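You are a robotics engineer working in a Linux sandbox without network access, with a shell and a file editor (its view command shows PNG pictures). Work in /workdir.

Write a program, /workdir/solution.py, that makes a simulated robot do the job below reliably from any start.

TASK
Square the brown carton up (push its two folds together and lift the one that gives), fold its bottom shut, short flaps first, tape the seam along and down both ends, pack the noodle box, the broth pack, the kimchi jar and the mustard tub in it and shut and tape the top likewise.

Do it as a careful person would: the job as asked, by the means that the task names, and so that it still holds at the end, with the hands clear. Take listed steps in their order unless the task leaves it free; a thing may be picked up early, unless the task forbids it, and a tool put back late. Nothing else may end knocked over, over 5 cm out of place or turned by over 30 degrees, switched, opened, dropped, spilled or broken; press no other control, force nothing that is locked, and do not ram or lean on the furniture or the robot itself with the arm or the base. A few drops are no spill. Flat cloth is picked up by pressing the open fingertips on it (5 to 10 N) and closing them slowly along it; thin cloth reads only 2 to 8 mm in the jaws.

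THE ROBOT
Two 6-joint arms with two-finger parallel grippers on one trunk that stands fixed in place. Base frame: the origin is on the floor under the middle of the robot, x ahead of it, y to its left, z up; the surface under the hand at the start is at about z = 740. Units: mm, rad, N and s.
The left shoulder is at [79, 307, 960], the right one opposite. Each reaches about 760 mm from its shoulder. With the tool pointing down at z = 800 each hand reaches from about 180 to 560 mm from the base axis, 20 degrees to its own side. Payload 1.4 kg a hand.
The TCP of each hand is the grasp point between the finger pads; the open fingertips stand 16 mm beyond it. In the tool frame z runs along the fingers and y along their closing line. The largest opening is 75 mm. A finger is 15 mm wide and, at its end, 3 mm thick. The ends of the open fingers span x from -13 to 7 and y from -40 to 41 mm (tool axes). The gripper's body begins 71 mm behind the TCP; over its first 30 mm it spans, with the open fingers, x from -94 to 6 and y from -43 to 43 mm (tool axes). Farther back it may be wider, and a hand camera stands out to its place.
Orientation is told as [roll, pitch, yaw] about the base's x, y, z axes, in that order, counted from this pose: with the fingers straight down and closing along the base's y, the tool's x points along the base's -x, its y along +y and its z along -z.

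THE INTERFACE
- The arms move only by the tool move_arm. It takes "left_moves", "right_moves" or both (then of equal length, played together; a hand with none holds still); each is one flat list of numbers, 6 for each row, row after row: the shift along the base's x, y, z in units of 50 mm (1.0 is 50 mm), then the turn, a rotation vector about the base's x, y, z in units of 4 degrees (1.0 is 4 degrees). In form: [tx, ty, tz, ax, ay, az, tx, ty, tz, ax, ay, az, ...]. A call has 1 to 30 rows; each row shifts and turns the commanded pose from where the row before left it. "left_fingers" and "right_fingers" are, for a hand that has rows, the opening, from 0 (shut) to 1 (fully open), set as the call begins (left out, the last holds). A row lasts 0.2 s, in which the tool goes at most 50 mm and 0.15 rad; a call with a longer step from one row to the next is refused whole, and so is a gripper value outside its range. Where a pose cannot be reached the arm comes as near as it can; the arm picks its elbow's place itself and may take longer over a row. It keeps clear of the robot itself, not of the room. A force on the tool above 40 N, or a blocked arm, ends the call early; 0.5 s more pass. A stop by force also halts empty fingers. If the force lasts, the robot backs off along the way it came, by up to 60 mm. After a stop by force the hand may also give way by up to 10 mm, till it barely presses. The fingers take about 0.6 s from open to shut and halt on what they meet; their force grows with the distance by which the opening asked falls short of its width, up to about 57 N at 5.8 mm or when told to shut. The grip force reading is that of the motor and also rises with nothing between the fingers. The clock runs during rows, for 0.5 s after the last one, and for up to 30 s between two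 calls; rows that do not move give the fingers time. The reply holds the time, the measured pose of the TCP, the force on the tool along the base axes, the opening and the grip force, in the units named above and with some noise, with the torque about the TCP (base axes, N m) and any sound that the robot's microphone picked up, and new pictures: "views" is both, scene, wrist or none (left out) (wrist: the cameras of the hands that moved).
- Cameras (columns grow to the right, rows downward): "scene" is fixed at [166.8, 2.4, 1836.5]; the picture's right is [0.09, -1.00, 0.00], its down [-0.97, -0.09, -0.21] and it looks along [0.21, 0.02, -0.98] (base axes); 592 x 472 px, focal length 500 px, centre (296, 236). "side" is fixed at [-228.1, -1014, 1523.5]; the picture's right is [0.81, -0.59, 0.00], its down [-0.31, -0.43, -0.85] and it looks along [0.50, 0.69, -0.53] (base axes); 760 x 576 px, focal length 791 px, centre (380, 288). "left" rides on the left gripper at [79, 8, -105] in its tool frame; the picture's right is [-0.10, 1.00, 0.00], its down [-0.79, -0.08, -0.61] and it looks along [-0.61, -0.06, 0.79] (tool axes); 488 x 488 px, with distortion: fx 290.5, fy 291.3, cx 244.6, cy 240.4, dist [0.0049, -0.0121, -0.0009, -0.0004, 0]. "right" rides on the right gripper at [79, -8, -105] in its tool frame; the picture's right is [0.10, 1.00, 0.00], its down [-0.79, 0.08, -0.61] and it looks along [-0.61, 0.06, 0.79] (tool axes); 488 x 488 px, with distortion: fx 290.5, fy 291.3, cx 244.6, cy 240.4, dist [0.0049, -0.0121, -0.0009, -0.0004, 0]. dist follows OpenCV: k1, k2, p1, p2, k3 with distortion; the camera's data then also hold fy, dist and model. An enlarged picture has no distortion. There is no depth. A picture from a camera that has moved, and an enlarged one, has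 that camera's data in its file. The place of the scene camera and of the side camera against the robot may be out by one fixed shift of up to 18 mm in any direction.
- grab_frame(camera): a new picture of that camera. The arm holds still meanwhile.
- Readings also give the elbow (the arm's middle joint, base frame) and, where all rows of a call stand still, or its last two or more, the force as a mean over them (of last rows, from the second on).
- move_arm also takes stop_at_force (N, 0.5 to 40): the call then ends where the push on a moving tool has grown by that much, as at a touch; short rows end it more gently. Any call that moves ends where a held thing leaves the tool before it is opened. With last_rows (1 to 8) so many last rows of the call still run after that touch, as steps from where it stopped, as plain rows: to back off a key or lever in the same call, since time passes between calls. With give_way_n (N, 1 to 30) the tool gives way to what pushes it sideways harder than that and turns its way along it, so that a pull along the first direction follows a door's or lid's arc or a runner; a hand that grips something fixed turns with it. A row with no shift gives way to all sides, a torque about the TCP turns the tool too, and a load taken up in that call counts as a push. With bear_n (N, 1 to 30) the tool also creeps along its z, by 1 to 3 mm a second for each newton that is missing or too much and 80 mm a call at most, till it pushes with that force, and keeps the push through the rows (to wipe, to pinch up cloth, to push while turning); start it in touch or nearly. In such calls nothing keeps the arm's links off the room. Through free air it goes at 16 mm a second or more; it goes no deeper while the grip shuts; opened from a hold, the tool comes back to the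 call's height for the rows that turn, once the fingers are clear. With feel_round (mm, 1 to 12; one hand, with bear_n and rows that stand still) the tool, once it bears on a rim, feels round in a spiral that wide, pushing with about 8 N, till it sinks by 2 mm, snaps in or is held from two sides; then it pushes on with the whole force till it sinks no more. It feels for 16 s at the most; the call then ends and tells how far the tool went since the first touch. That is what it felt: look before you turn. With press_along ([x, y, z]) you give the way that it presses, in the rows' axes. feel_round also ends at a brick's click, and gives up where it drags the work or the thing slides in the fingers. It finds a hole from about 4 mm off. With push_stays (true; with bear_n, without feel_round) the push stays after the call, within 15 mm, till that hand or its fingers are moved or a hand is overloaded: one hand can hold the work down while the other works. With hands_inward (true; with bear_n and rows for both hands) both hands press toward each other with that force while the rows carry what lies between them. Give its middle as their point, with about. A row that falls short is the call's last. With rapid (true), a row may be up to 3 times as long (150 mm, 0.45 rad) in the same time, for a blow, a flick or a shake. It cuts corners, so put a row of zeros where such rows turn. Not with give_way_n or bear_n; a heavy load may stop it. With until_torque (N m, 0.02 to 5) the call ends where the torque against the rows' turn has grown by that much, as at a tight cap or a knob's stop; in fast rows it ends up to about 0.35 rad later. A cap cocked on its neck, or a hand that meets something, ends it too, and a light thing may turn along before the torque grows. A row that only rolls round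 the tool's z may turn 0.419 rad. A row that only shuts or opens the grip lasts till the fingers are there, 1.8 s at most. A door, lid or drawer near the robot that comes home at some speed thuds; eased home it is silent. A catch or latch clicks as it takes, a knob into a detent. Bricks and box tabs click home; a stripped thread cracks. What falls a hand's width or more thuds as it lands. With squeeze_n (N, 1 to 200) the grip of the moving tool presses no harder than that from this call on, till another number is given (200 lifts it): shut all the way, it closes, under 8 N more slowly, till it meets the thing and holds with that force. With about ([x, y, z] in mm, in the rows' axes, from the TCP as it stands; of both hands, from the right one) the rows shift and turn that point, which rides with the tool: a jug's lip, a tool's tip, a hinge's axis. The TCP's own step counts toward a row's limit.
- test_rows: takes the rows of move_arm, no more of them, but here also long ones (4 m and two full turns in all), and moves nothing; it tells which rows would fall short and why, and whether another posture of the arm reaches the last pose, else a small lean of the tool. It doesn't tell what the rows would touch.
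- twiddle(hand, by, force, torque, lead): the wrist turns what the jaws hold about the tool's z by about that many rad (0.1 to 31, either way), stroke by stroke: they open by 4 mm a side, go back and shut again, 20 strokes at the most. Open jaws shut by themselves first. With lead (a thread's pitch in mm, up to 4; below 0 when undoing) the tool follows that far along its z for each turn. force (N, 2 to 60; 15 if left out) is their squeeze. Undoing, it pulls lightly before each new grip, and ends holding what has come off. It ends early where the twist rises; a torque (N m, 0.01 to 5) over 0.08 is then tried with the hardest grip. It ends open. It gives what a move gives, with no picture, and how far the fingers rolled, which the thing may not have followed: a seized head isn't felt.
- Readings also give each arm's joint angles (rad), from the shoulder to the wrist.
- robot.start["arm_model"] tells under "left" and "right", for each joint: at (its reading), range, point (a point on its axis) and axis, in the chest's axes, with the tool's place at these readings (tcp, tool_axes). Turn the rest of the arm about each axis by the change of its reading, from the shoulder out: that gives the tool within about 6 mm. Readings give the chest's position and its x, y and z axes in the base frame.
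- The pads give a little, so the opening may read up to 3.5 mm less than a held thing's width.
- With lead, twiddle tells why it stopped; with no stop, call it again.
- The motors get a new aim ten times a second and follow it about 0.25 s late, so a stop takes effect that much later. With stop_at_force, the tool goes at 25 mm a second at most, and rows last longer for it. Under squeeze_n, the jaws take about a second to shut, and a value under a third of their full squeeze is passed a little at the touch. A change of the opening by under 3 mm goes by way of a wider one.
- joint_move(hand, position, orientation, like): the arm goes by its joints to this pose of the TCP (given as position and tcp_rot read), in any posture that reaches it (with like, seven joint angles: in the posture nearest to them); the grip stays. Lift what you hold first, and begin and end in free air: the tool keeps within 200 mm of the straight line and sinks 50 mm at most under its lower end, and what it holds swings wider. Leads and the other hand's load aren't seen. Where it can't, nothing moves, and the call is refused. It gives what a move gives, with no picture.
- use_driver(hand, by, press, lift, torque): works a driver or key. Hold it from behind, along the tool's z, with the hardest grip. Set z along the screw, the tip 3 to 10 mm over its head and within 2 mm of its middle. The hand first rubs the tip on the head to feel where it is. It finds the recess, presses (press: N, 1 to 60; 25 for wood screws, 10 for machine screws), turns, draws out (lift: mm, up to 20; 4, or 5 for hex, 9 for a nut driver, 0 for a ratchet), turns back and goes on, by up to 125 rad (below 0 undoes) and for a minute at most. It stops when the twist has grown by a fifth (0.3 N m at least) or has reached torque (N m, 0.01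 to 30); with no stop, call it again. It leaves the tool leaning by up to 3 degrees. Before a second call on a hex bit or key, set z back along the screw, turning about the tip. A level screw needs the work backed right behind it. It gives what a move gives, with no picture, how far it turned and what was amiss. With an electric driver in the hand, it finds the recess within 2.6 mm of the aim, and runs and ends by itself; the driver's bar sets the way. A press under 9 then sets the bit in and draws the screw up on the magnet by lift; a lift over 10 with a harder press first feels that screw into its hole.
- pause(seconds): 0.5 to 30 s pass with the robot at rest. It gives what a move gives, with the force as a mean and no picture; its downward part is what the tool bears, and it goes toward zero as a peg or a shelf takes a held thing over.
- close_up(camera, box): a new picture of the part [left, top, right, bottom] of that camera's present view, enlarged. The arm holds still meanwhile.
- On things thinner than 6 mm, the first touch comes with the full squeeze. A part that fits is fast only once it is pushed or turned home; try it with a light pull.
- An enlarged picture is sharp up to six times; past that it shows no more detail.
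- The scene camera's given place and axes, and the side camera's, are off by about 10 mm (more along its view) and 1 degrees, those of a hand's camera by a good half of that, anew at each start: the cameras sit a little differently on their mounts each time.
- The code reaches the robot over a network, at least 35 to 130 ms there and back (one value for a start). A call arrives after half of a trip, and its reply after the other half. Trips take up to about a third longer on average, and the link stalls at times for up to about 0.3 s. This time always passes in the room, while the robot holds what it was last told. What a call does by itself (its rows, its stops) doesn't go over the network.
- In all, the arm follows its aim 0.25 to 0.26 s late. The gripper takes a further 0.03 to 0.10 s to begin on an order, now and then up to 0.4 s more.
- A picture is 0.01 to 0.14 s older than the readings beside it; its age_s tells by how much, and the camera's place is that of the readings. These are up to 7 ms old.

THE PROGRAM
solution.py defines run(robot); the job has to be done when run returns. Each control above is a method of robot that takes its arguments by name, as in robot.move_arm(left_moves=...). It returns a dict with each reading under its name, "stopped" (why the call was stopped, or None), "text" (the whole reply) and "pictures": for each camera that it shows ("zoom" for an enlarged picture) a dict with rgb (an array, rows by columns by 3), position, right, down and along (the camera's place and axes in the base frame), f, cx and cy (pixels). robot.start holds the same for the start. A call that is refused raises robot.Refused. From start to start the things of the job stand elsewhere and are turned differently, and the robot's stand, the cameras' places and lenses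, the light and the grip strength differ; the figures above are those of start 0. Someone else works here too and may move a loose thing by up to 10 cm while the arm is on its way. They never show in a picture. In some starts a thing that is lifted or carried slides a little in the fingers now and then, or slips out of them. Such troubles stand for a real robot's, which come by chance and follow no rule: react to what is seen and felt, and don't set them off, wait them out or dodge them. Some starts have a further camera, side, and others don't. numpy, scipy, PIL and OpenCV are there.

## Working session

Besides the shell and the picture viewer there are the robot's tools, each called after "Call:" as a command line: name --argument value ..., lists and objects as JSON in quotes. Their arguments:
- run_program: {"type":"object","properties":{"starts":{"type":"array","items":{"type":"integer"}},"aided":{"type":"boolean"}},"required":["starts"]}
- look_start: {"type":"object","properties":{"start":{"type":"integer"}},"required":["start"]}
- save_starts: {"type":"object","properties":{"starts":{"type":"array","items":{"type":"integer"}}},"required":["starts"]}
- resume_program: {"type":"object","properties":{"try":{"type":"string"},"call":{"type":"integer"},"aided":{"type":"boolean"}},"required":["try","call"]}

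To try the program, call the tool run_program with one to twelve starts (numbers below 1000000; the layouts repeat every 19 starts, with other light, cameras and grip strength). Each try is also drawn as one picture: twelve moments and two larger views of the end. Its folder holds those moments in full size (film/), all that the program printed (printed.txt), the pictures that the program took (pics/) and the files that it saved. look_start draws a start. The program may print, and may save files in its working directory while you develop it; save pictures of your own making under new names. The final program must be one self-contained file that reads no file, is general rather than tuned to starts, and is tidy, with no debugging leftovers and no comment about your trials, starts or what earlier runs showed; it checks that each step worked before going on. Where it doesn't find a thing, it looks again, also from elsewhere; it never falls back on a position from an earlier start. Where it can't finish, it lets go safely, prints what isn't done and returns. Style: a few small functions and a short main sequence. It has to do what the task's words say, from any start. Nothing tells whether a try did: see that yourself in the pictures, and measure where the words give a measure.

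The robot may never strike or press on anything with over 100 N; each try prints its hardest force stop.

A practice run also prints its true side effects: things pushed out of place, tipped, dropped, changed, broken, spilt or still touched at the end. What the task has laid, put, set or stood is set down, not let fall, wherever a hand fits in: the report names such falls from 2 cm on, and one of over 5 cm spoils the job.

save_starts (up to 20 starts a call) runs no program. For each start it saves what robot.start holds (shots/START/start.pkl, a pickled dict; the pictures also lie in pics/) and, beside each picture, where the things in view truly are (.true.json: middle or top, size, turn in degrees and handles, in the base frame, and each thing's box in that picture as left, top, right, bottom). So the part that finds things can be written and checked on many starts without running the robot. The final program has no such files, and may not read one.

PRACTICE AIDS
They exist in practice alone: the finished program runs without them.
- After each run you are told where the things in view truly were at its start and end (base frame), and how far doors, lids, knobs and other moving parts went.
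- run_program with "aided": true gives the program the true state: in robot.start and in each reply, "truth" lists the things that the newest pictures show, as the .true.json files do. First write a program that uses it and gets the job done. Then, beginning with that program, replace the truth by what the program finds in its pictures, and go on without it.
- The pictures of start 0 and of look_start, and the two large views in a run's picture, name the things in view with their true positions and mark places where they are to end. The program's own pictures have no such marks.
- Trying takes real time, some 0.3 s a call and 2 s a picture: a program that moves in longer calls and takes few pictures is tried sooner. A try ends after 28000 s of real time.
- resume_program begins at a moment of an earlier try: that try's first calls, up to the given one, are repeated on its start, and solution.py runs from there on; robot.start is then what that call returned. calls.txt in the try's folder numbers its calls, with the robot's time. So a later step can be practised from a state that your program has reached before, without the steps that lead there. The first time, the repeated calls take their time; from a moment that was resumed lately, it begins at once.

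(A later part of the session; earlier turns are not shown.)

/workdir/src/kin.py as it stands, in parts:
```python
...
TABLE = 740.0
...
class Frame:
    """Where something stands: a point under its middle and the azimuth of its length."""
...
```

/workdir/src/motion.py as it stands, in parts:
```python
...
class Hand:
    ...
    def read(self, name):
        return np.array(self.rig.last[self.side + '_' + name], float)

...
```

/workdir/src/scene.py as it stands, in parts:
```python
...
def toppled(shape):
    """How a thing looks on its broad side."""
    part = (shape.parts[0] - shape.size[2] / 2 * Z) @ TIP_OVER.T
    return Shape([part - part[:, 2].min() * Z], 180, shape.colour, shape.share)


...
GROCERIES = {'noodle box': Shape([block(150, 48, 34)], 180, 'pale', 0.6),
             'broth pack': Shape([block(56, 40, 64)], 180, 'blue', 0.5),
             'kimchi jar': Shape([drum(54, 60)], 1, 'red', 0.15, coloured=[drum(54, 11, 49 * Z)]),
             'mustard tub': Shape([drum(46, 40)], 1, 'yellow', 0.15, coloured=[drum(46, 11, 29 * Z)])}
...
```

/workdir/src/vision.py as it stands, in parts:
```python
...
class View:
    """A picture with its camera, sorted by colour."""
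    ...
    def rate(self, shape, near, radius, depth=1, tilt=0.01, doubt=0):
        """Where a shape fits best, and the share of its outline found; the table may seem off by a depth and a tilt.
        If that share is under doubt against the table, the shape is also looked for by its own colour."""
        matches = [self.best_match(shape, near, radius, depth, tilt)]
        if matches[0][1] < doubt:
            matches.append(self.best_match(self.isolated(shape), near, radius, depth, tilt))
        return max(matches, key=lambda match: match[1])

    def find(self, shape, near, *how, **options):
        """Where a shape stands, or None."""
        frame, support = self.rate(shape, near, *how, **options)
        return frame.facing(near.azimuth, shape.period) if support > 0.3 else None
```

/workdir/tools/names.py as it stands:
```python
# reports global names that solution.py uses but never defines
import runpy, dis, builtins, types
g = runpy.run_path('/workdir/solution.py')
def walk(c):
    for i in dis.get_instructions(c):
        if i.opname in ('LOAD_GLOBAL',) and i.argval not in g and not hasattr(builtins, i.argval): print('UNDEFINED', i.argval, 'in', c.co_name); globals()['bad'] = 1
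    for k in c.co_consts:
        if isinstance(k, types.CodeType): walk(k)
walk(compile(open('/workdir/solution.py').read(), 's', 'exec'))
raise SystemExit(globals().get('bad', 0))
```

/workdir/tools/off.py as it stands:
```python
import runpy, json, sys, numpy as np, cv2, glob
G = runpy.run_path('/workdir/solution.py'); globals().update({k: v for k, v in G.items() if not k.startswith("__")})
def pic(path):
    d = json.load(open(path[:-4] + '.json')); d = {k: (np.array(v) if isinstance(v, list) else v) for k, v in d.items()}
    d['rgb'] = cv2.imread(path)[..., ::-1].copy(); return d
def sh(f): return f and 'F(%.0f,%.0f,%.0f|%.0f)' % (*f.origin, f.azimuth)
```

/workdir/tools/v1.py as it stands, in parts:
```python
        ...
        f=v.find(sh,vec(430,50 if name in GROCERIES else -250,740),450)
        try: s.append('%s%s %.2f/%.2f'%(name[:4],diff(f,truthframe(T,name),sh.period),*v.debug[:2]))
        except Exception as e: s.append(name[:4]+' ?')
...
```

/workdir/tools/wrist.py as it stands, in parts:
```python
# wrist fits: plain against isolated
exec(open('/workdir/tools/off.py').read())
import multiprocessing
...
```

```bash
cd /workdir && cat > /tmp/t5.py <<'E'
exec(open('/workdir/tools/off.py').read())
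import re
def shift_for(run):
    v = View(pic(sorted(glob.glob(run + '/pics/*scene.png'))[3])); f = v.find(FLAT, Frame(400, -200, 90), 300, 40); return (TABLE - f.origin[2]) * Z
b = GROCERIES['broth pack']; run = '/workdir/runs/088_start124'; s0 = shift_for(run)
for n in ('337', '352', '371', '383', '397', '415'):
    v = View(pic(run + '/pics/%s_scene.png' % n), s0); near = Frame(400, 70)
    print(n, ['%s %.2f' % (sh(f), s) for shape in (b, toppled(b)) for f, s in [v.rate(shape, near, 45)]])
for run in sorted(glob.glob('/workdir/runs/08[78]_*')):
    v = View(pic(sorted(glob.glob(run + '/pics/*scene.png'))[3]), shift_for(run)); out = []
    for name in list(GROCERIES)[1:]:
        b = GROCERIES[name]; f = v.find(b, Frame(430, 130), 330)
        if f: out.append('%s %.2f/%.2f' % (name[:3], v.rate(b, f, 45)[1], v.rate(toppled(b), f, 45)[1]))
    print(run[-6:], out, flush=True)
E
timeout 250 python3 /tmp/t5.py
```

```text
337 ['F(392,76,740|141) 1.07', 'F(395,85,740|-129) 0.59']
352 ['F(422,104,740|141) 0.70', 'F(429,117,740|51) 1.06']
371 ['F(421,104,740|141) 0.70', 'F(428,116,740|51) 1.06']
383 ['F(421,104,740|141) 0.70', 'F(429,116,740|51) 1.03']
397 ['F(421,104,740|141) 0.70', 'F(429,116,740|51) 1.09']
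415 ['F(421,111,740|54) 1.00', 'F(429,109,740|157) 0.54']
art101 ['bro 0.94/0.58', 'kim 0.97/0.71', 'mus 1.04/0.94']
art102 ['bro 1.07/0.57', 'kim 1.16/0.74', 'mus 1.04/0.91']
art106 ['bro 1.00/0.61', 'kim 0.92/0.58', 'mus 1.00/0.92']
art107 ['bro 1.00/0.55', 'kim 1.17/0.57', 'mus 1.00/0.69']
art108 ['bro 1.13/0.64', 'kim 0.77/0.56', 'mus 1.00/0.92']
art109 ['bro 1.00/0.65', 'kim 1.03/0.74', 'mus 1.03/0.92']
art110 ['bro 1.11/0.71', 'kim 1.00/0.44', 'mus 1.00/0.84']
art111 ['bro 0.86/0.60', 'kim 0.95/0.49', 'mus 1.00/0.92']
art112 ['bro 1.03/0.60', 'kim 1.00/0.71', 'mus 1.00/1.00']
art113 ['bro 1.33/0.66', 'kim 0.87/0.70', 'mus 1.00/1.00']
art208 ['bro 1.06/0.66', 'kim 0.90/0.67', 'mus 0.96/0.94']
tart95 ['bro 0.96/0.66', 'kim 0.96/0.62', 'mus 0.93/1.00']
art114 ['bro 1.00/0.59', 'kim 0.82/0.76', 'mus 0.96/1.03']
art115 ['bro 1.05/0.55', 'kim 1.10/0.57', 'mus 1.00/1.00']
art116 ['bro 1.16/0.65', 'kim 0.97/0.85', 'mus 1.04/1.06']
art117 ['bro 1.16/0.58', 'kim 1.07/0.64', 'mus 1.04/0.94']
art118 ['bro 1.00/0.74', 'kim 1.00/0.72', 'mus 0.96/1.00']
art119 ['bro 1.03/0.58', 'kim 1.00/0.80', 'mus 1.00/0.97']
art120 ['bro 1.00/0.67', 'kim 1.00/0.62', 'mus 1.00/0.94']
art121 ['bro 1.03/0.57', 'kim 1.12/0.77', 'mus 1.00/0.91']
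art122 ['bro 1.00/0.77', 'kim 1.00/0.55', 'mus 1.00/0.92']
art123 ['bro 1.00/0.56', 'kim 0.62/0.43', 'mus 0.96/0.92']
art124 ['bro 1.07/0.59', 'kim 0.80/0.62', 'mus 0.92/1.03']
art125 ['bro 0.71/0.59', 'kim 1.12/0.52', 'mus 0.96/0.74']
```

```bash
cd /workdir; ls; diff old/solution_088.py solution.py; wc -l solution.py
```

```text
build.sh
ed.py
exp
gauges.sh
last.sh
lg.sh
mt.sh
mv.sh
old
pics
pv.sh
runs
shear.sh
shots
solution.py
src
start0
states
sum.sh
tools
tp.sh
view
1678c1678
<         for force in (1.5, 3.5):
---
>         for force in (1.5, 3.5, 6):
1680c1680,1681
<         self.stick([(0, 0, z, 50) for z in (*np.linspace(-14, self.DEPTH, 4), self.DEPTH)], -X, 6, 2)
---
>         self.rips = 0
>         self.stick([(0, 0, z, 50) for z in (*np.linspace(-25, self.DEPTH, 3), self.DEPTH)], -X, 6, 1)
1866 solution.py
```

```bash
cd /workdir; cat build.sh
```

```text
#!/bin/bash
# build.sh [final | extra files...] : concatenates src files into solution.py
cd /workdir; S="src/kin.py src/motion.py src/vision.py src/scene.py src/goods.py src/carton.py src/tape.py src/main.py"
if [ "$1" = final ]; then cat $S > solution.py; else cat $S src/dev.py "$@" > solution.py; fi
mkdir -p /tmp/chk; cd /tmp/chk; python3 -c "import runpy; assert runpy.run_path('/workdir/solution.py')['run']" && python3 /workdir/tools/names.py && echo built
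```

```bash
cd /workdir; cat src/goods.py
```

```text
# ---------------------------------------------------------------- handling the groceries

def filled(*parts):
    """The corners of convex parts and points between them."""
    points = [(part + (part[:, None] - part) * k / 3).reshape(-1, 3) for part in parts for k in (0, 1)]
    return np.unique(np.vstack(points), axis=0)


# The room that the gripper's body, the camera and the wrist take on their way to a grip, and that of the open fingers.
HAND_BODY = filled(block(102, 86, 93, vec(-47, 0, -155)), block(34, 50, 104, vec(80, 0, -209)),
                   block(70, 70, 100, vec(-44, 0, -230)))
OPEN_FINGERS = [filled(finger(side, OPENING)[1::2]) for side in (-1, 1)]
OPEN_HAND = np.vstack([HAND_BODY, *OPEN_FINGERS, block(101, 124, 10, vec(-45, 0, -62))])
GRIP_DEPTH, SQUEEZE, CARRY_HEIGHT, RIM = 19, 45, 875, TABLE + UPRIGHT + FLAP

# Where each thing goes: toward the robot from the carton's middle, the height of what it stands on, how far it may be
# off along and across the carton, the azimuth of the hand's camera, and the earlier thing that shows how the hand errs.
# Last, the fingertips' way in, along the carton and above the table: the hand is nearly as long as the carton, so each
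# of its ends enters by a sidestep. The tall stacks stand in the middle, where the short flaps pass them.
Berth = namedtuple('Berth', 'across floor play camera like way')
PACKING = {'noodle box': Berth(-20, 8, (25, 9), -90, None,
                               [(0, 155), (-16, 135), (-16, 105), (14, 98), (14, 58), (0, 55)]),
           'broth pack': Berth(40, 4, (9, 8), 180, 'noodle box', [(0, 180), (0, 97), (0, 70)]),
           'kimchi jar': Berth(-20, 42, (5, 12), -90, 'noodle box', [(0, 180), (-16, 145), (-16, 110), (0, 104)]),
           'mustard tub': Berth(40, 68, (8, 12), 180, 'broth pack', [(0, 160), (0, 115)])}


def footprint(name, place):
    length, width, _ = GROCERIES[name].size
    if GROCERIES[name].period == 1:
        return place.world(np.vstack([drum(length * k / 2, 0)[::2] for k in range(3)]))
    points = product(np.linspace(-0.5, 0.5, 11) * length, np.linspace(-0.5, 0.5, 4) * width, [0])
    return place.world(np.array(list(points)))


def obstacles(scene, but, graze=0):
    """The robot's platform, the groceries other than one, and the carton less the depth to which it may be grazed."""
    zones = [PLATFORM, Zone(scene.carton, *scene.shape.size - 2 * vec(graze, graze, 0))]
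    for name, place in scene.things.items():
        if name != but and place:
            length, width, height = GROCERIES[name].size
            round_one = GROCERIES[name].period == 1
            zones.append(Zone(place, 0, 0, height, width / 2) if round_one else Zone(place, length, width, height))
    return zones


def grasps(name, leans=(0,), rolls=(0,)):
    """Ways to grip a thing from above: their awkwardness, and the fingertips' place and tool's axes in its frame."""
    length, _, height = GROCERIES[name].size
    step = 20 if GROCERIES[name].period == 1 else 180 if length > OPENING else 90
    return [(lean / 10 + abs(roll) / 2, (height - GRIP_DEPTH - lean / 5 + 3 * (abs(roll) > 10)) * Z,
             turn(Z, azimuth) @ turn(Y, -lean) @ turn(X, roll) @ DOWN)
            for lean, roll, azimuth in product(leans, rolls, range(0, 360, step))]


def tipping_grasps(name, look):
    """Pairs of grasps: of a thing on its side, and of the same once a quarter turn of the hand has stood it up."""
    pairs = []
    for end, lean, roll in product((0, 180), (45, 38, 52), (0, 180)):
        R, awkward = turn(Y, lean) @ turn(Z, roll) @ DOWN, abs(lean - 45) / 10
        ways = (look.size[2], turn(Z, end) @ R), (GROCERIES[name].size[2], TIP_OVER.T @ R)
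        pairs.append([(awkward, height / 2 * Z + 5 * Q[:, 2], Q) for height, Q in ways])
    return pairs


def effort(scene, hand, zones, place, grasp, margin=0):
    """How awkward a grasp is at a place, by its lean and what the hand comes near; infinite if it cannot be made."""
    awkward, P, R = grasp[0], place.world(grasp[1]), place.axes @ grasp[2]
    if not hand.reaches(P, R, margin=margin):
        return np.inf
    points = P + (OPEN_HAND - TIP) @ R.T
    gap = min(points[:, 2].min() - TABLE, *[zone.gap(points) - margin for zone in zones])
    behind = (scene.leaflet.local(points) @ vec(1, 0, -0.45)).max()
    return np.inf if gap < 3 else awkward + max(15 - gap, 0) / 2 + np.clip(behind + margin + 15, 0, 50) / 5


def packing_grasp(scene, name, place, margin=0):
    """The best upright grasp of the right hand that suits the thing's place in the carton, or None."""
    zones, choices = obstacles(scene, name), grasps(name)[1::2] if name == 'broth pack' else grasps(name)
    costs = [effort(scene, scene.rig.right, zones, place, grasp, margin) for grasp in choices]
    return choices[np.argmin(costs)] if min(costs) < 6 else None


def room_for(scene, name, zones, place):
    """How much bare table a thing would have round it at a place."""
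    points = footprint(name, place)
    return min(scene.room_at(points), min(zone.gap(points) for zone in zones) - 6, PLATFORM.gap(points) - 45)


def plan_move(scene, name, drawback, pairs=None):
    """The best free place to which the left hand can bring a thing, and its grasp before and after; or None."""
    def picks_among(zones):
        picks = [(effort(scene, hand, zones, start, first), first, last) for first, last in pairs]
        return sorted((pick for pick in picks if pick[0] < np.inf), key=lambda pick: pick[0])[:12]

    hand, start, zones = scene.rig.left, scene.things[name], obstacles(scene, name)
    pairs = pairs or [(grasp, grasp) for grasp in grasps(name, range(0, 51, 10), (0, -10, 10, -18, 18))]
    picks, best = picks_among(zones) or picks_among(obstacles(scene, name, graze=10)), (np.inf, None)
    spots = sorted(product(range(200, 640, 12), range(-60, 420, 12)), key=lambda spot: start.distance(Frame(*spot)))
    for spot, by in product(spots if picks else [], sorted(range(-90, 91, 15), key=abs)):
        place = Frame(*spot, start.azimuth + by)
        stretch = max(norm(place.origin[:2] - SHOULDER['left'][:2]) - 440, 0)
        way = start.distance(place) / 60 + abs(by) / 60 + stretch / 20
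        if way + picks[0][0] >= best[0]:
            continue
        room = room_for(scene, name, zones, place)
        way += drawback(place) + max(24 - room, 0) / 2 if room > 9 else np.inf
        for cost, first, last in picks:
            if way + cost < best[0]:
                cost += way + effort(scene, hand, zones, place, last) - last[0]
                best = min(best, (cost, (place, first, last)), key=lambda plan: plan[0])
    return best[1]


def locate(scene, name):
    """Where a thing stands. The left hand looks for one that is hidden or has fallen, and stands it up if it lies."""
    usual, places = GROCERIES[name], [Frame(x, scene.carton.origin[1] + y) for y in (260, 430) for x in (380, 560, 260)]
    for _ in range(TRIES):
        if scene.things[name]:
            return scene.things[name]
        looks = [toppled(usual)] if name in scene.fallen and usual.size[0] < OPENING else []
        likeliest = scene.fallen.get(name, places[0])
        shape, scene.things[name] = scene.search(scene.rig.left, [usual, *looks], [likeliest, *places])
        check(shape, 'the %s is not in sight' % name)
        if shape is usual:
            scene.fallen.pop(name, None)
            scene.rig.park()
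        else:
            scene.fallen[name] = scene.things[name]
            move_aside(scene, name, lambda place: 0, shape, tipping_grasps(name, shape))
            scene.fallen[name], scene.things[name] = scene.things[name], None
    raise Failed('the %s would not stand up' % name)


def pick_up(scene, hand, name, grasp, height, look=None):
    """Close in on a thing by the hand's camera, till two looks agree, and grip it."""
    shape, place = look or GROCERIES[name], scene.things[name]

    def behind(distance):
        R = place.axes @ grasp[2]
        P = place.world(grasp[1]) - distance * R[:, 2]
        return P, hand.leaned(P, R)

    hand.go(*hand.route(*behind(70), height), jaws=OPENING)
    for radius, share, distances in ((130, 1, (70, 32)), (45, 1, [32]), (45, 0.7, [32]), (45, 0.5, [32])):
        seen = scene.close_view(hand).find(shape, place, radius, 20, 3, doubt=0.5 if shape.colour == 'pale' else 0.75)
        scene.things[name] = seen and Frame(*seen.origin[:2], seen.azimuth)
        check(seen and seen.distance(place) < 45 and abs(seen.azimuth - place.azimuth) < 20,
              'the %s is not where it was' % name)
        hand.table = np.clip(seen.origin[2], TABLE - 1, TABLE + 10)
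        agreed = seen.distance(place) < 6 and len(distances) == 1
        place = place.toward(Frame(*seen.origin[:2], seen.azimuth, hand.table), share)
        hand.go(*[hand.pose(*behind(distance)) for distance in distances], speed=90)
        if agreed:
            break
    untouched = hand.go(hand.pose(*behind(0)), stop_at_force=12)
    check(untouched or hand.where()[2] < behind(8)[0][2], 'the fingers landed on the %s' % name)
    take_hold(hand, name, behind(0))


def take_hold(hand, name, source):
    hand.holds, hand.source = name, source
    hand.grip(0, rows=7, squeeze_n=SQUEEZE)
    check(abs(hand.width - GROCERIES[name].size).min() < 7, 'the fingers missed the %s' % name)


def let_go(hand, drop, highest=np.inf, dodge=ZERO):
    """Lower what a hand holds till it stands, which it should within a drop, and open the jaws a little.
    Where it is held up above a height, it is lifted and shifted by a dodge."""
    check(hand.width > 25, 'the %s slipped out of the fingers' % hand.holds)
    for dodges_left in (2, 1, 0):
        P = hand.lower(drop, 4)
        if P[2] < highest + 10 * (not dodges_left):
            hand.grip(hand.width + 10, rows=3)
            hand.holds = None
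            return
        hand.go(hand.pose(P + 6 * Z, hand.axes), hand.pose(P + 6 * Z + dodge, hand.axes), speed=50)
    raise Failed('the %s would not go down to its place' % hand.holds)


def put_back(hand):
    """Set what a hand holds down where it was picked up."""
    P, R = hand.source
    hand.go(*hand.route(P + 12 * Z, R, max(hand.where()[2], RIM + 80)), speed=120)
    let_go(hand, 40)


def move_aside(scene, name, drawback, look=None, pairs=None):
    """Bring a thing elsewhere with the left hand: just above the table where the way is free, else higher."""
    hand, start, zones = scene.rig.left, locate(scene, name), obstacles(scene, name)
    plan = plan_move(scene, name, drawback, pairs)
    check(plan, 'there is no room to move the %s' % name)
    place, first, last = plan
    pick_up(scene, hand, name, first, CARRY_HEIGHT, look)
    way = [start.toward(place, k / 6) for k in range(7)]
    P, R = place.world(last[1]) + (hand.table - TABLE + 12) * Z, place.axes @ last[2]
    free = (room_for(scene, name, zones, at) > 9 and effort(scene, hand, zones, at, last) < 9 for at in way[1:-1])
    if first is last and all(free):
        aims = [hand.pose(at.world(last[1]) + (hand.table - TABLE + 22) * Z, at.axes @ last[2]) for at in way[1:]]
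        hand.go(*hand.rise(P[2] + 10), *aims, hand.pose(P, R), speed=120)
    else:
        hand.go(*hand.route(P, R, P[2] + 70), speed=150)
    let_go(hand, 40)
    scene.things[name] = place
    hand.leave(-45 * R[:, 2], speed=100)
    hand.go(*hand.rise(CARRY_HEIGHT))
    scene.find_carton()
    return place


def make_room(scene, name, drawback, crowds, keep=()):
    """As long as a thing cannot be moved, clear the others out of ever wider zones."""
    for zones in crowds:
        if plan_move(scene, name, drawback):
            return
        clear(scene, zones, [*keep, name])


def clear(scene, zones, keep=(), within=0):
    """Move the groceries that stand in or close to these zones, if possible to where they stay out of the way."""
    def gap(name, place, zones):
        return min(zone.gap(footprint(name, place)) for zone in zones)

    def drawback(place):
        if gap(name, place, zones + [turning_zone(scene)]) < 10:
            return np.inf
        return 4 * (gap(name, place, [handover_zone(scene)]) < 10)

    for name in sorted(scene.things, key=lambda name: -locate(scene, name).origin[1]):
        if name not in keep and gap(name, scene.things[name], zones) <= within:
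            make_room(scene, name, drawback, [zones + [around(scene, name, margin)] for margin in (45, 90)], keep)
            persist(scene, move_aside, name, drawback)


def around(scene, name, margin):
    return Zone(locate(scene, name), *GROCERIES[name].size[:2], margin=margin)


def turning_zone(scene):
    return Zone(scene.station, 0, 0, margin=165)


def handover_zone(scene, margin=0):
    return Zone(scene.station.moved(205, 50), 90, 170, margin=margin)


def bring_near(scene, name):
    """Have the left hand bring a thing to where the right one can grip it for packing."""
    def drawback(place):
        if place.origin[1] > 200 or place.distance(scene.things[name]) < 20 or not packing_grasp(scene, name, place):
            return np.inf
        tried = sum(place.distance(other) < 30 for other in scene.handovers[name])
        return 12 * tried + next((8 - margin for margin in (8, 4) if packing_grasp(scene, name, place, margin)), 10)

    crowds = [handover_zone(scene)], [handover_zone(scene, 30)], [handover_zone(scene, 60), around(scene, name, 60)]
    make_room(scene, name, drawback, crowds)
    scene.handovers[name].append(move_aside(scene, name, drawback))


def find_packed(scene, name):
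    berth = PACKING[name]
    return scene.find_inside(GROCERIES[name], scene.carton.moved(0, berth.across, berth.floor))


def in_carton(scene, name):
    """The tool's axes for packing a thing, and the point of the tool under that thing."""
    R = aim(-Z, scene.carton.moved(by=PACKING[name].camera - 90).along)
    return R, TIP + (GROCERIES[name].size[2] - GRIP_DEPTH) * Z


def fetch(scene, name):
    """Pick a thing up with the right hand and carry it over the carton; after two failures, from another place."""
    turn_to(scene, UPRIGHT, 90, 9, leeway=4)
    scene.fetches[name] += 1
    if scene.fetches[name] % 3 == 0:
        bring_near(scene, name)
    for _ in range(2):
        if not packing_grasp(scene, name, locate(scene, name)):
            bring_near(scene, name)
    hand, grasp = scene.rig.right, packing_grasp(scene, name, scene.things[name])
    check(grasp, 'the right hand cannot grip the %s' % name)
    pick_up(scene, hand, name, grasp, RIM + 35)
    R, foot = in_carton(scene, name)
    over = scene.carton.at(0, PACKING[name].across / 2, UPRIGHT + 45) - scene.errors[name]
    hand.go(*hand.route(over, R, RIM + 25, foot), speed=150)


def take_again(scene, name, seen):
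    """Grip a thing that stands in the carton, and lift it a little."""
    hand, (R, foot) = scene.rig.right, in_carton(scene, name)
    P = seen - scene.errors[name] + (hand.table - TABLE) * Z
    hand.go(*hand.route(P + 30 * Z, R, RIM + 15, foot), jaws=GROCERIES[name].size[int(name == 'noodle box')] + 15)
    hand.go(hand.pose(P, R, point=foot), stop_at_force=12)
    take_hold(hand, name, (hand.where(), R))
    hand.shift(20 * Z, speed=60)


def stow(scene, name):
    """Lower a thing to its berth, let go, and look how far from the hand's readings it stands."""
    hand, berth, (R, foot) = scene.rig.right, PACKING[name], in_carton(scene, name)
    way = [scene.carton.at(along, berth.across, hand.table - TABLE + z) - scene.errors[name] for along, z in berth.way]
    way = [P for P in way[:-1] if P[2] < hand.where()[2] + 15] + way[-1:]
    hand.go(*[hand.pose(P, hand.leaned(P, R)) for P in way], speed=80)
    standing = hand.table + berth.floor + (foot - TIP)[2]
    let_go(hand, hand.where()[2] - standing + 30, standing + 14, 6 * np.sign(berth.across) * scene.carton.across)
    scene.things.pop(name, None)
    left_at = hand.where(foot)
    hand.go(*hand.rise(RIM + 35), speed=120)
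    scene.find_carton()
    seen = find_packed(scene, name)
    if seen is not None:
        change = (seen - left_at - scene.errors[name]) * (1, 1, 0)
        scene.errors[name] = scene.errors[name] + change - 0.5 * (change @ R[:, 0]) * R[:, 0]


def pack(scene, name):
    """Put a thing into the carton, look where it stands and set that right; one that fell in is set down anew."""
    berth = PACKING[name]
    scene.errors.setdefault(name, scene.errors.get(berth.like, ZERO))
    if name in scene.things and (scene.things[name] or find_packed(scene, name) is None):
        fetch(scene, name)
        stow(scene, name)
    while scene.regrips[name] < 3:
        seen = find_packed(scene, name)
        if seen is None:
            break
        if name not in scene.things and np.all(abs(scene.carton.local(seen)[:2] - (0, berth.across)) < berth.play):
            break
        scene.regrips[name] += 1
        take_again(scene, name, seen)
        stow(scene, name)
    scene.things.pop(name, None)
```

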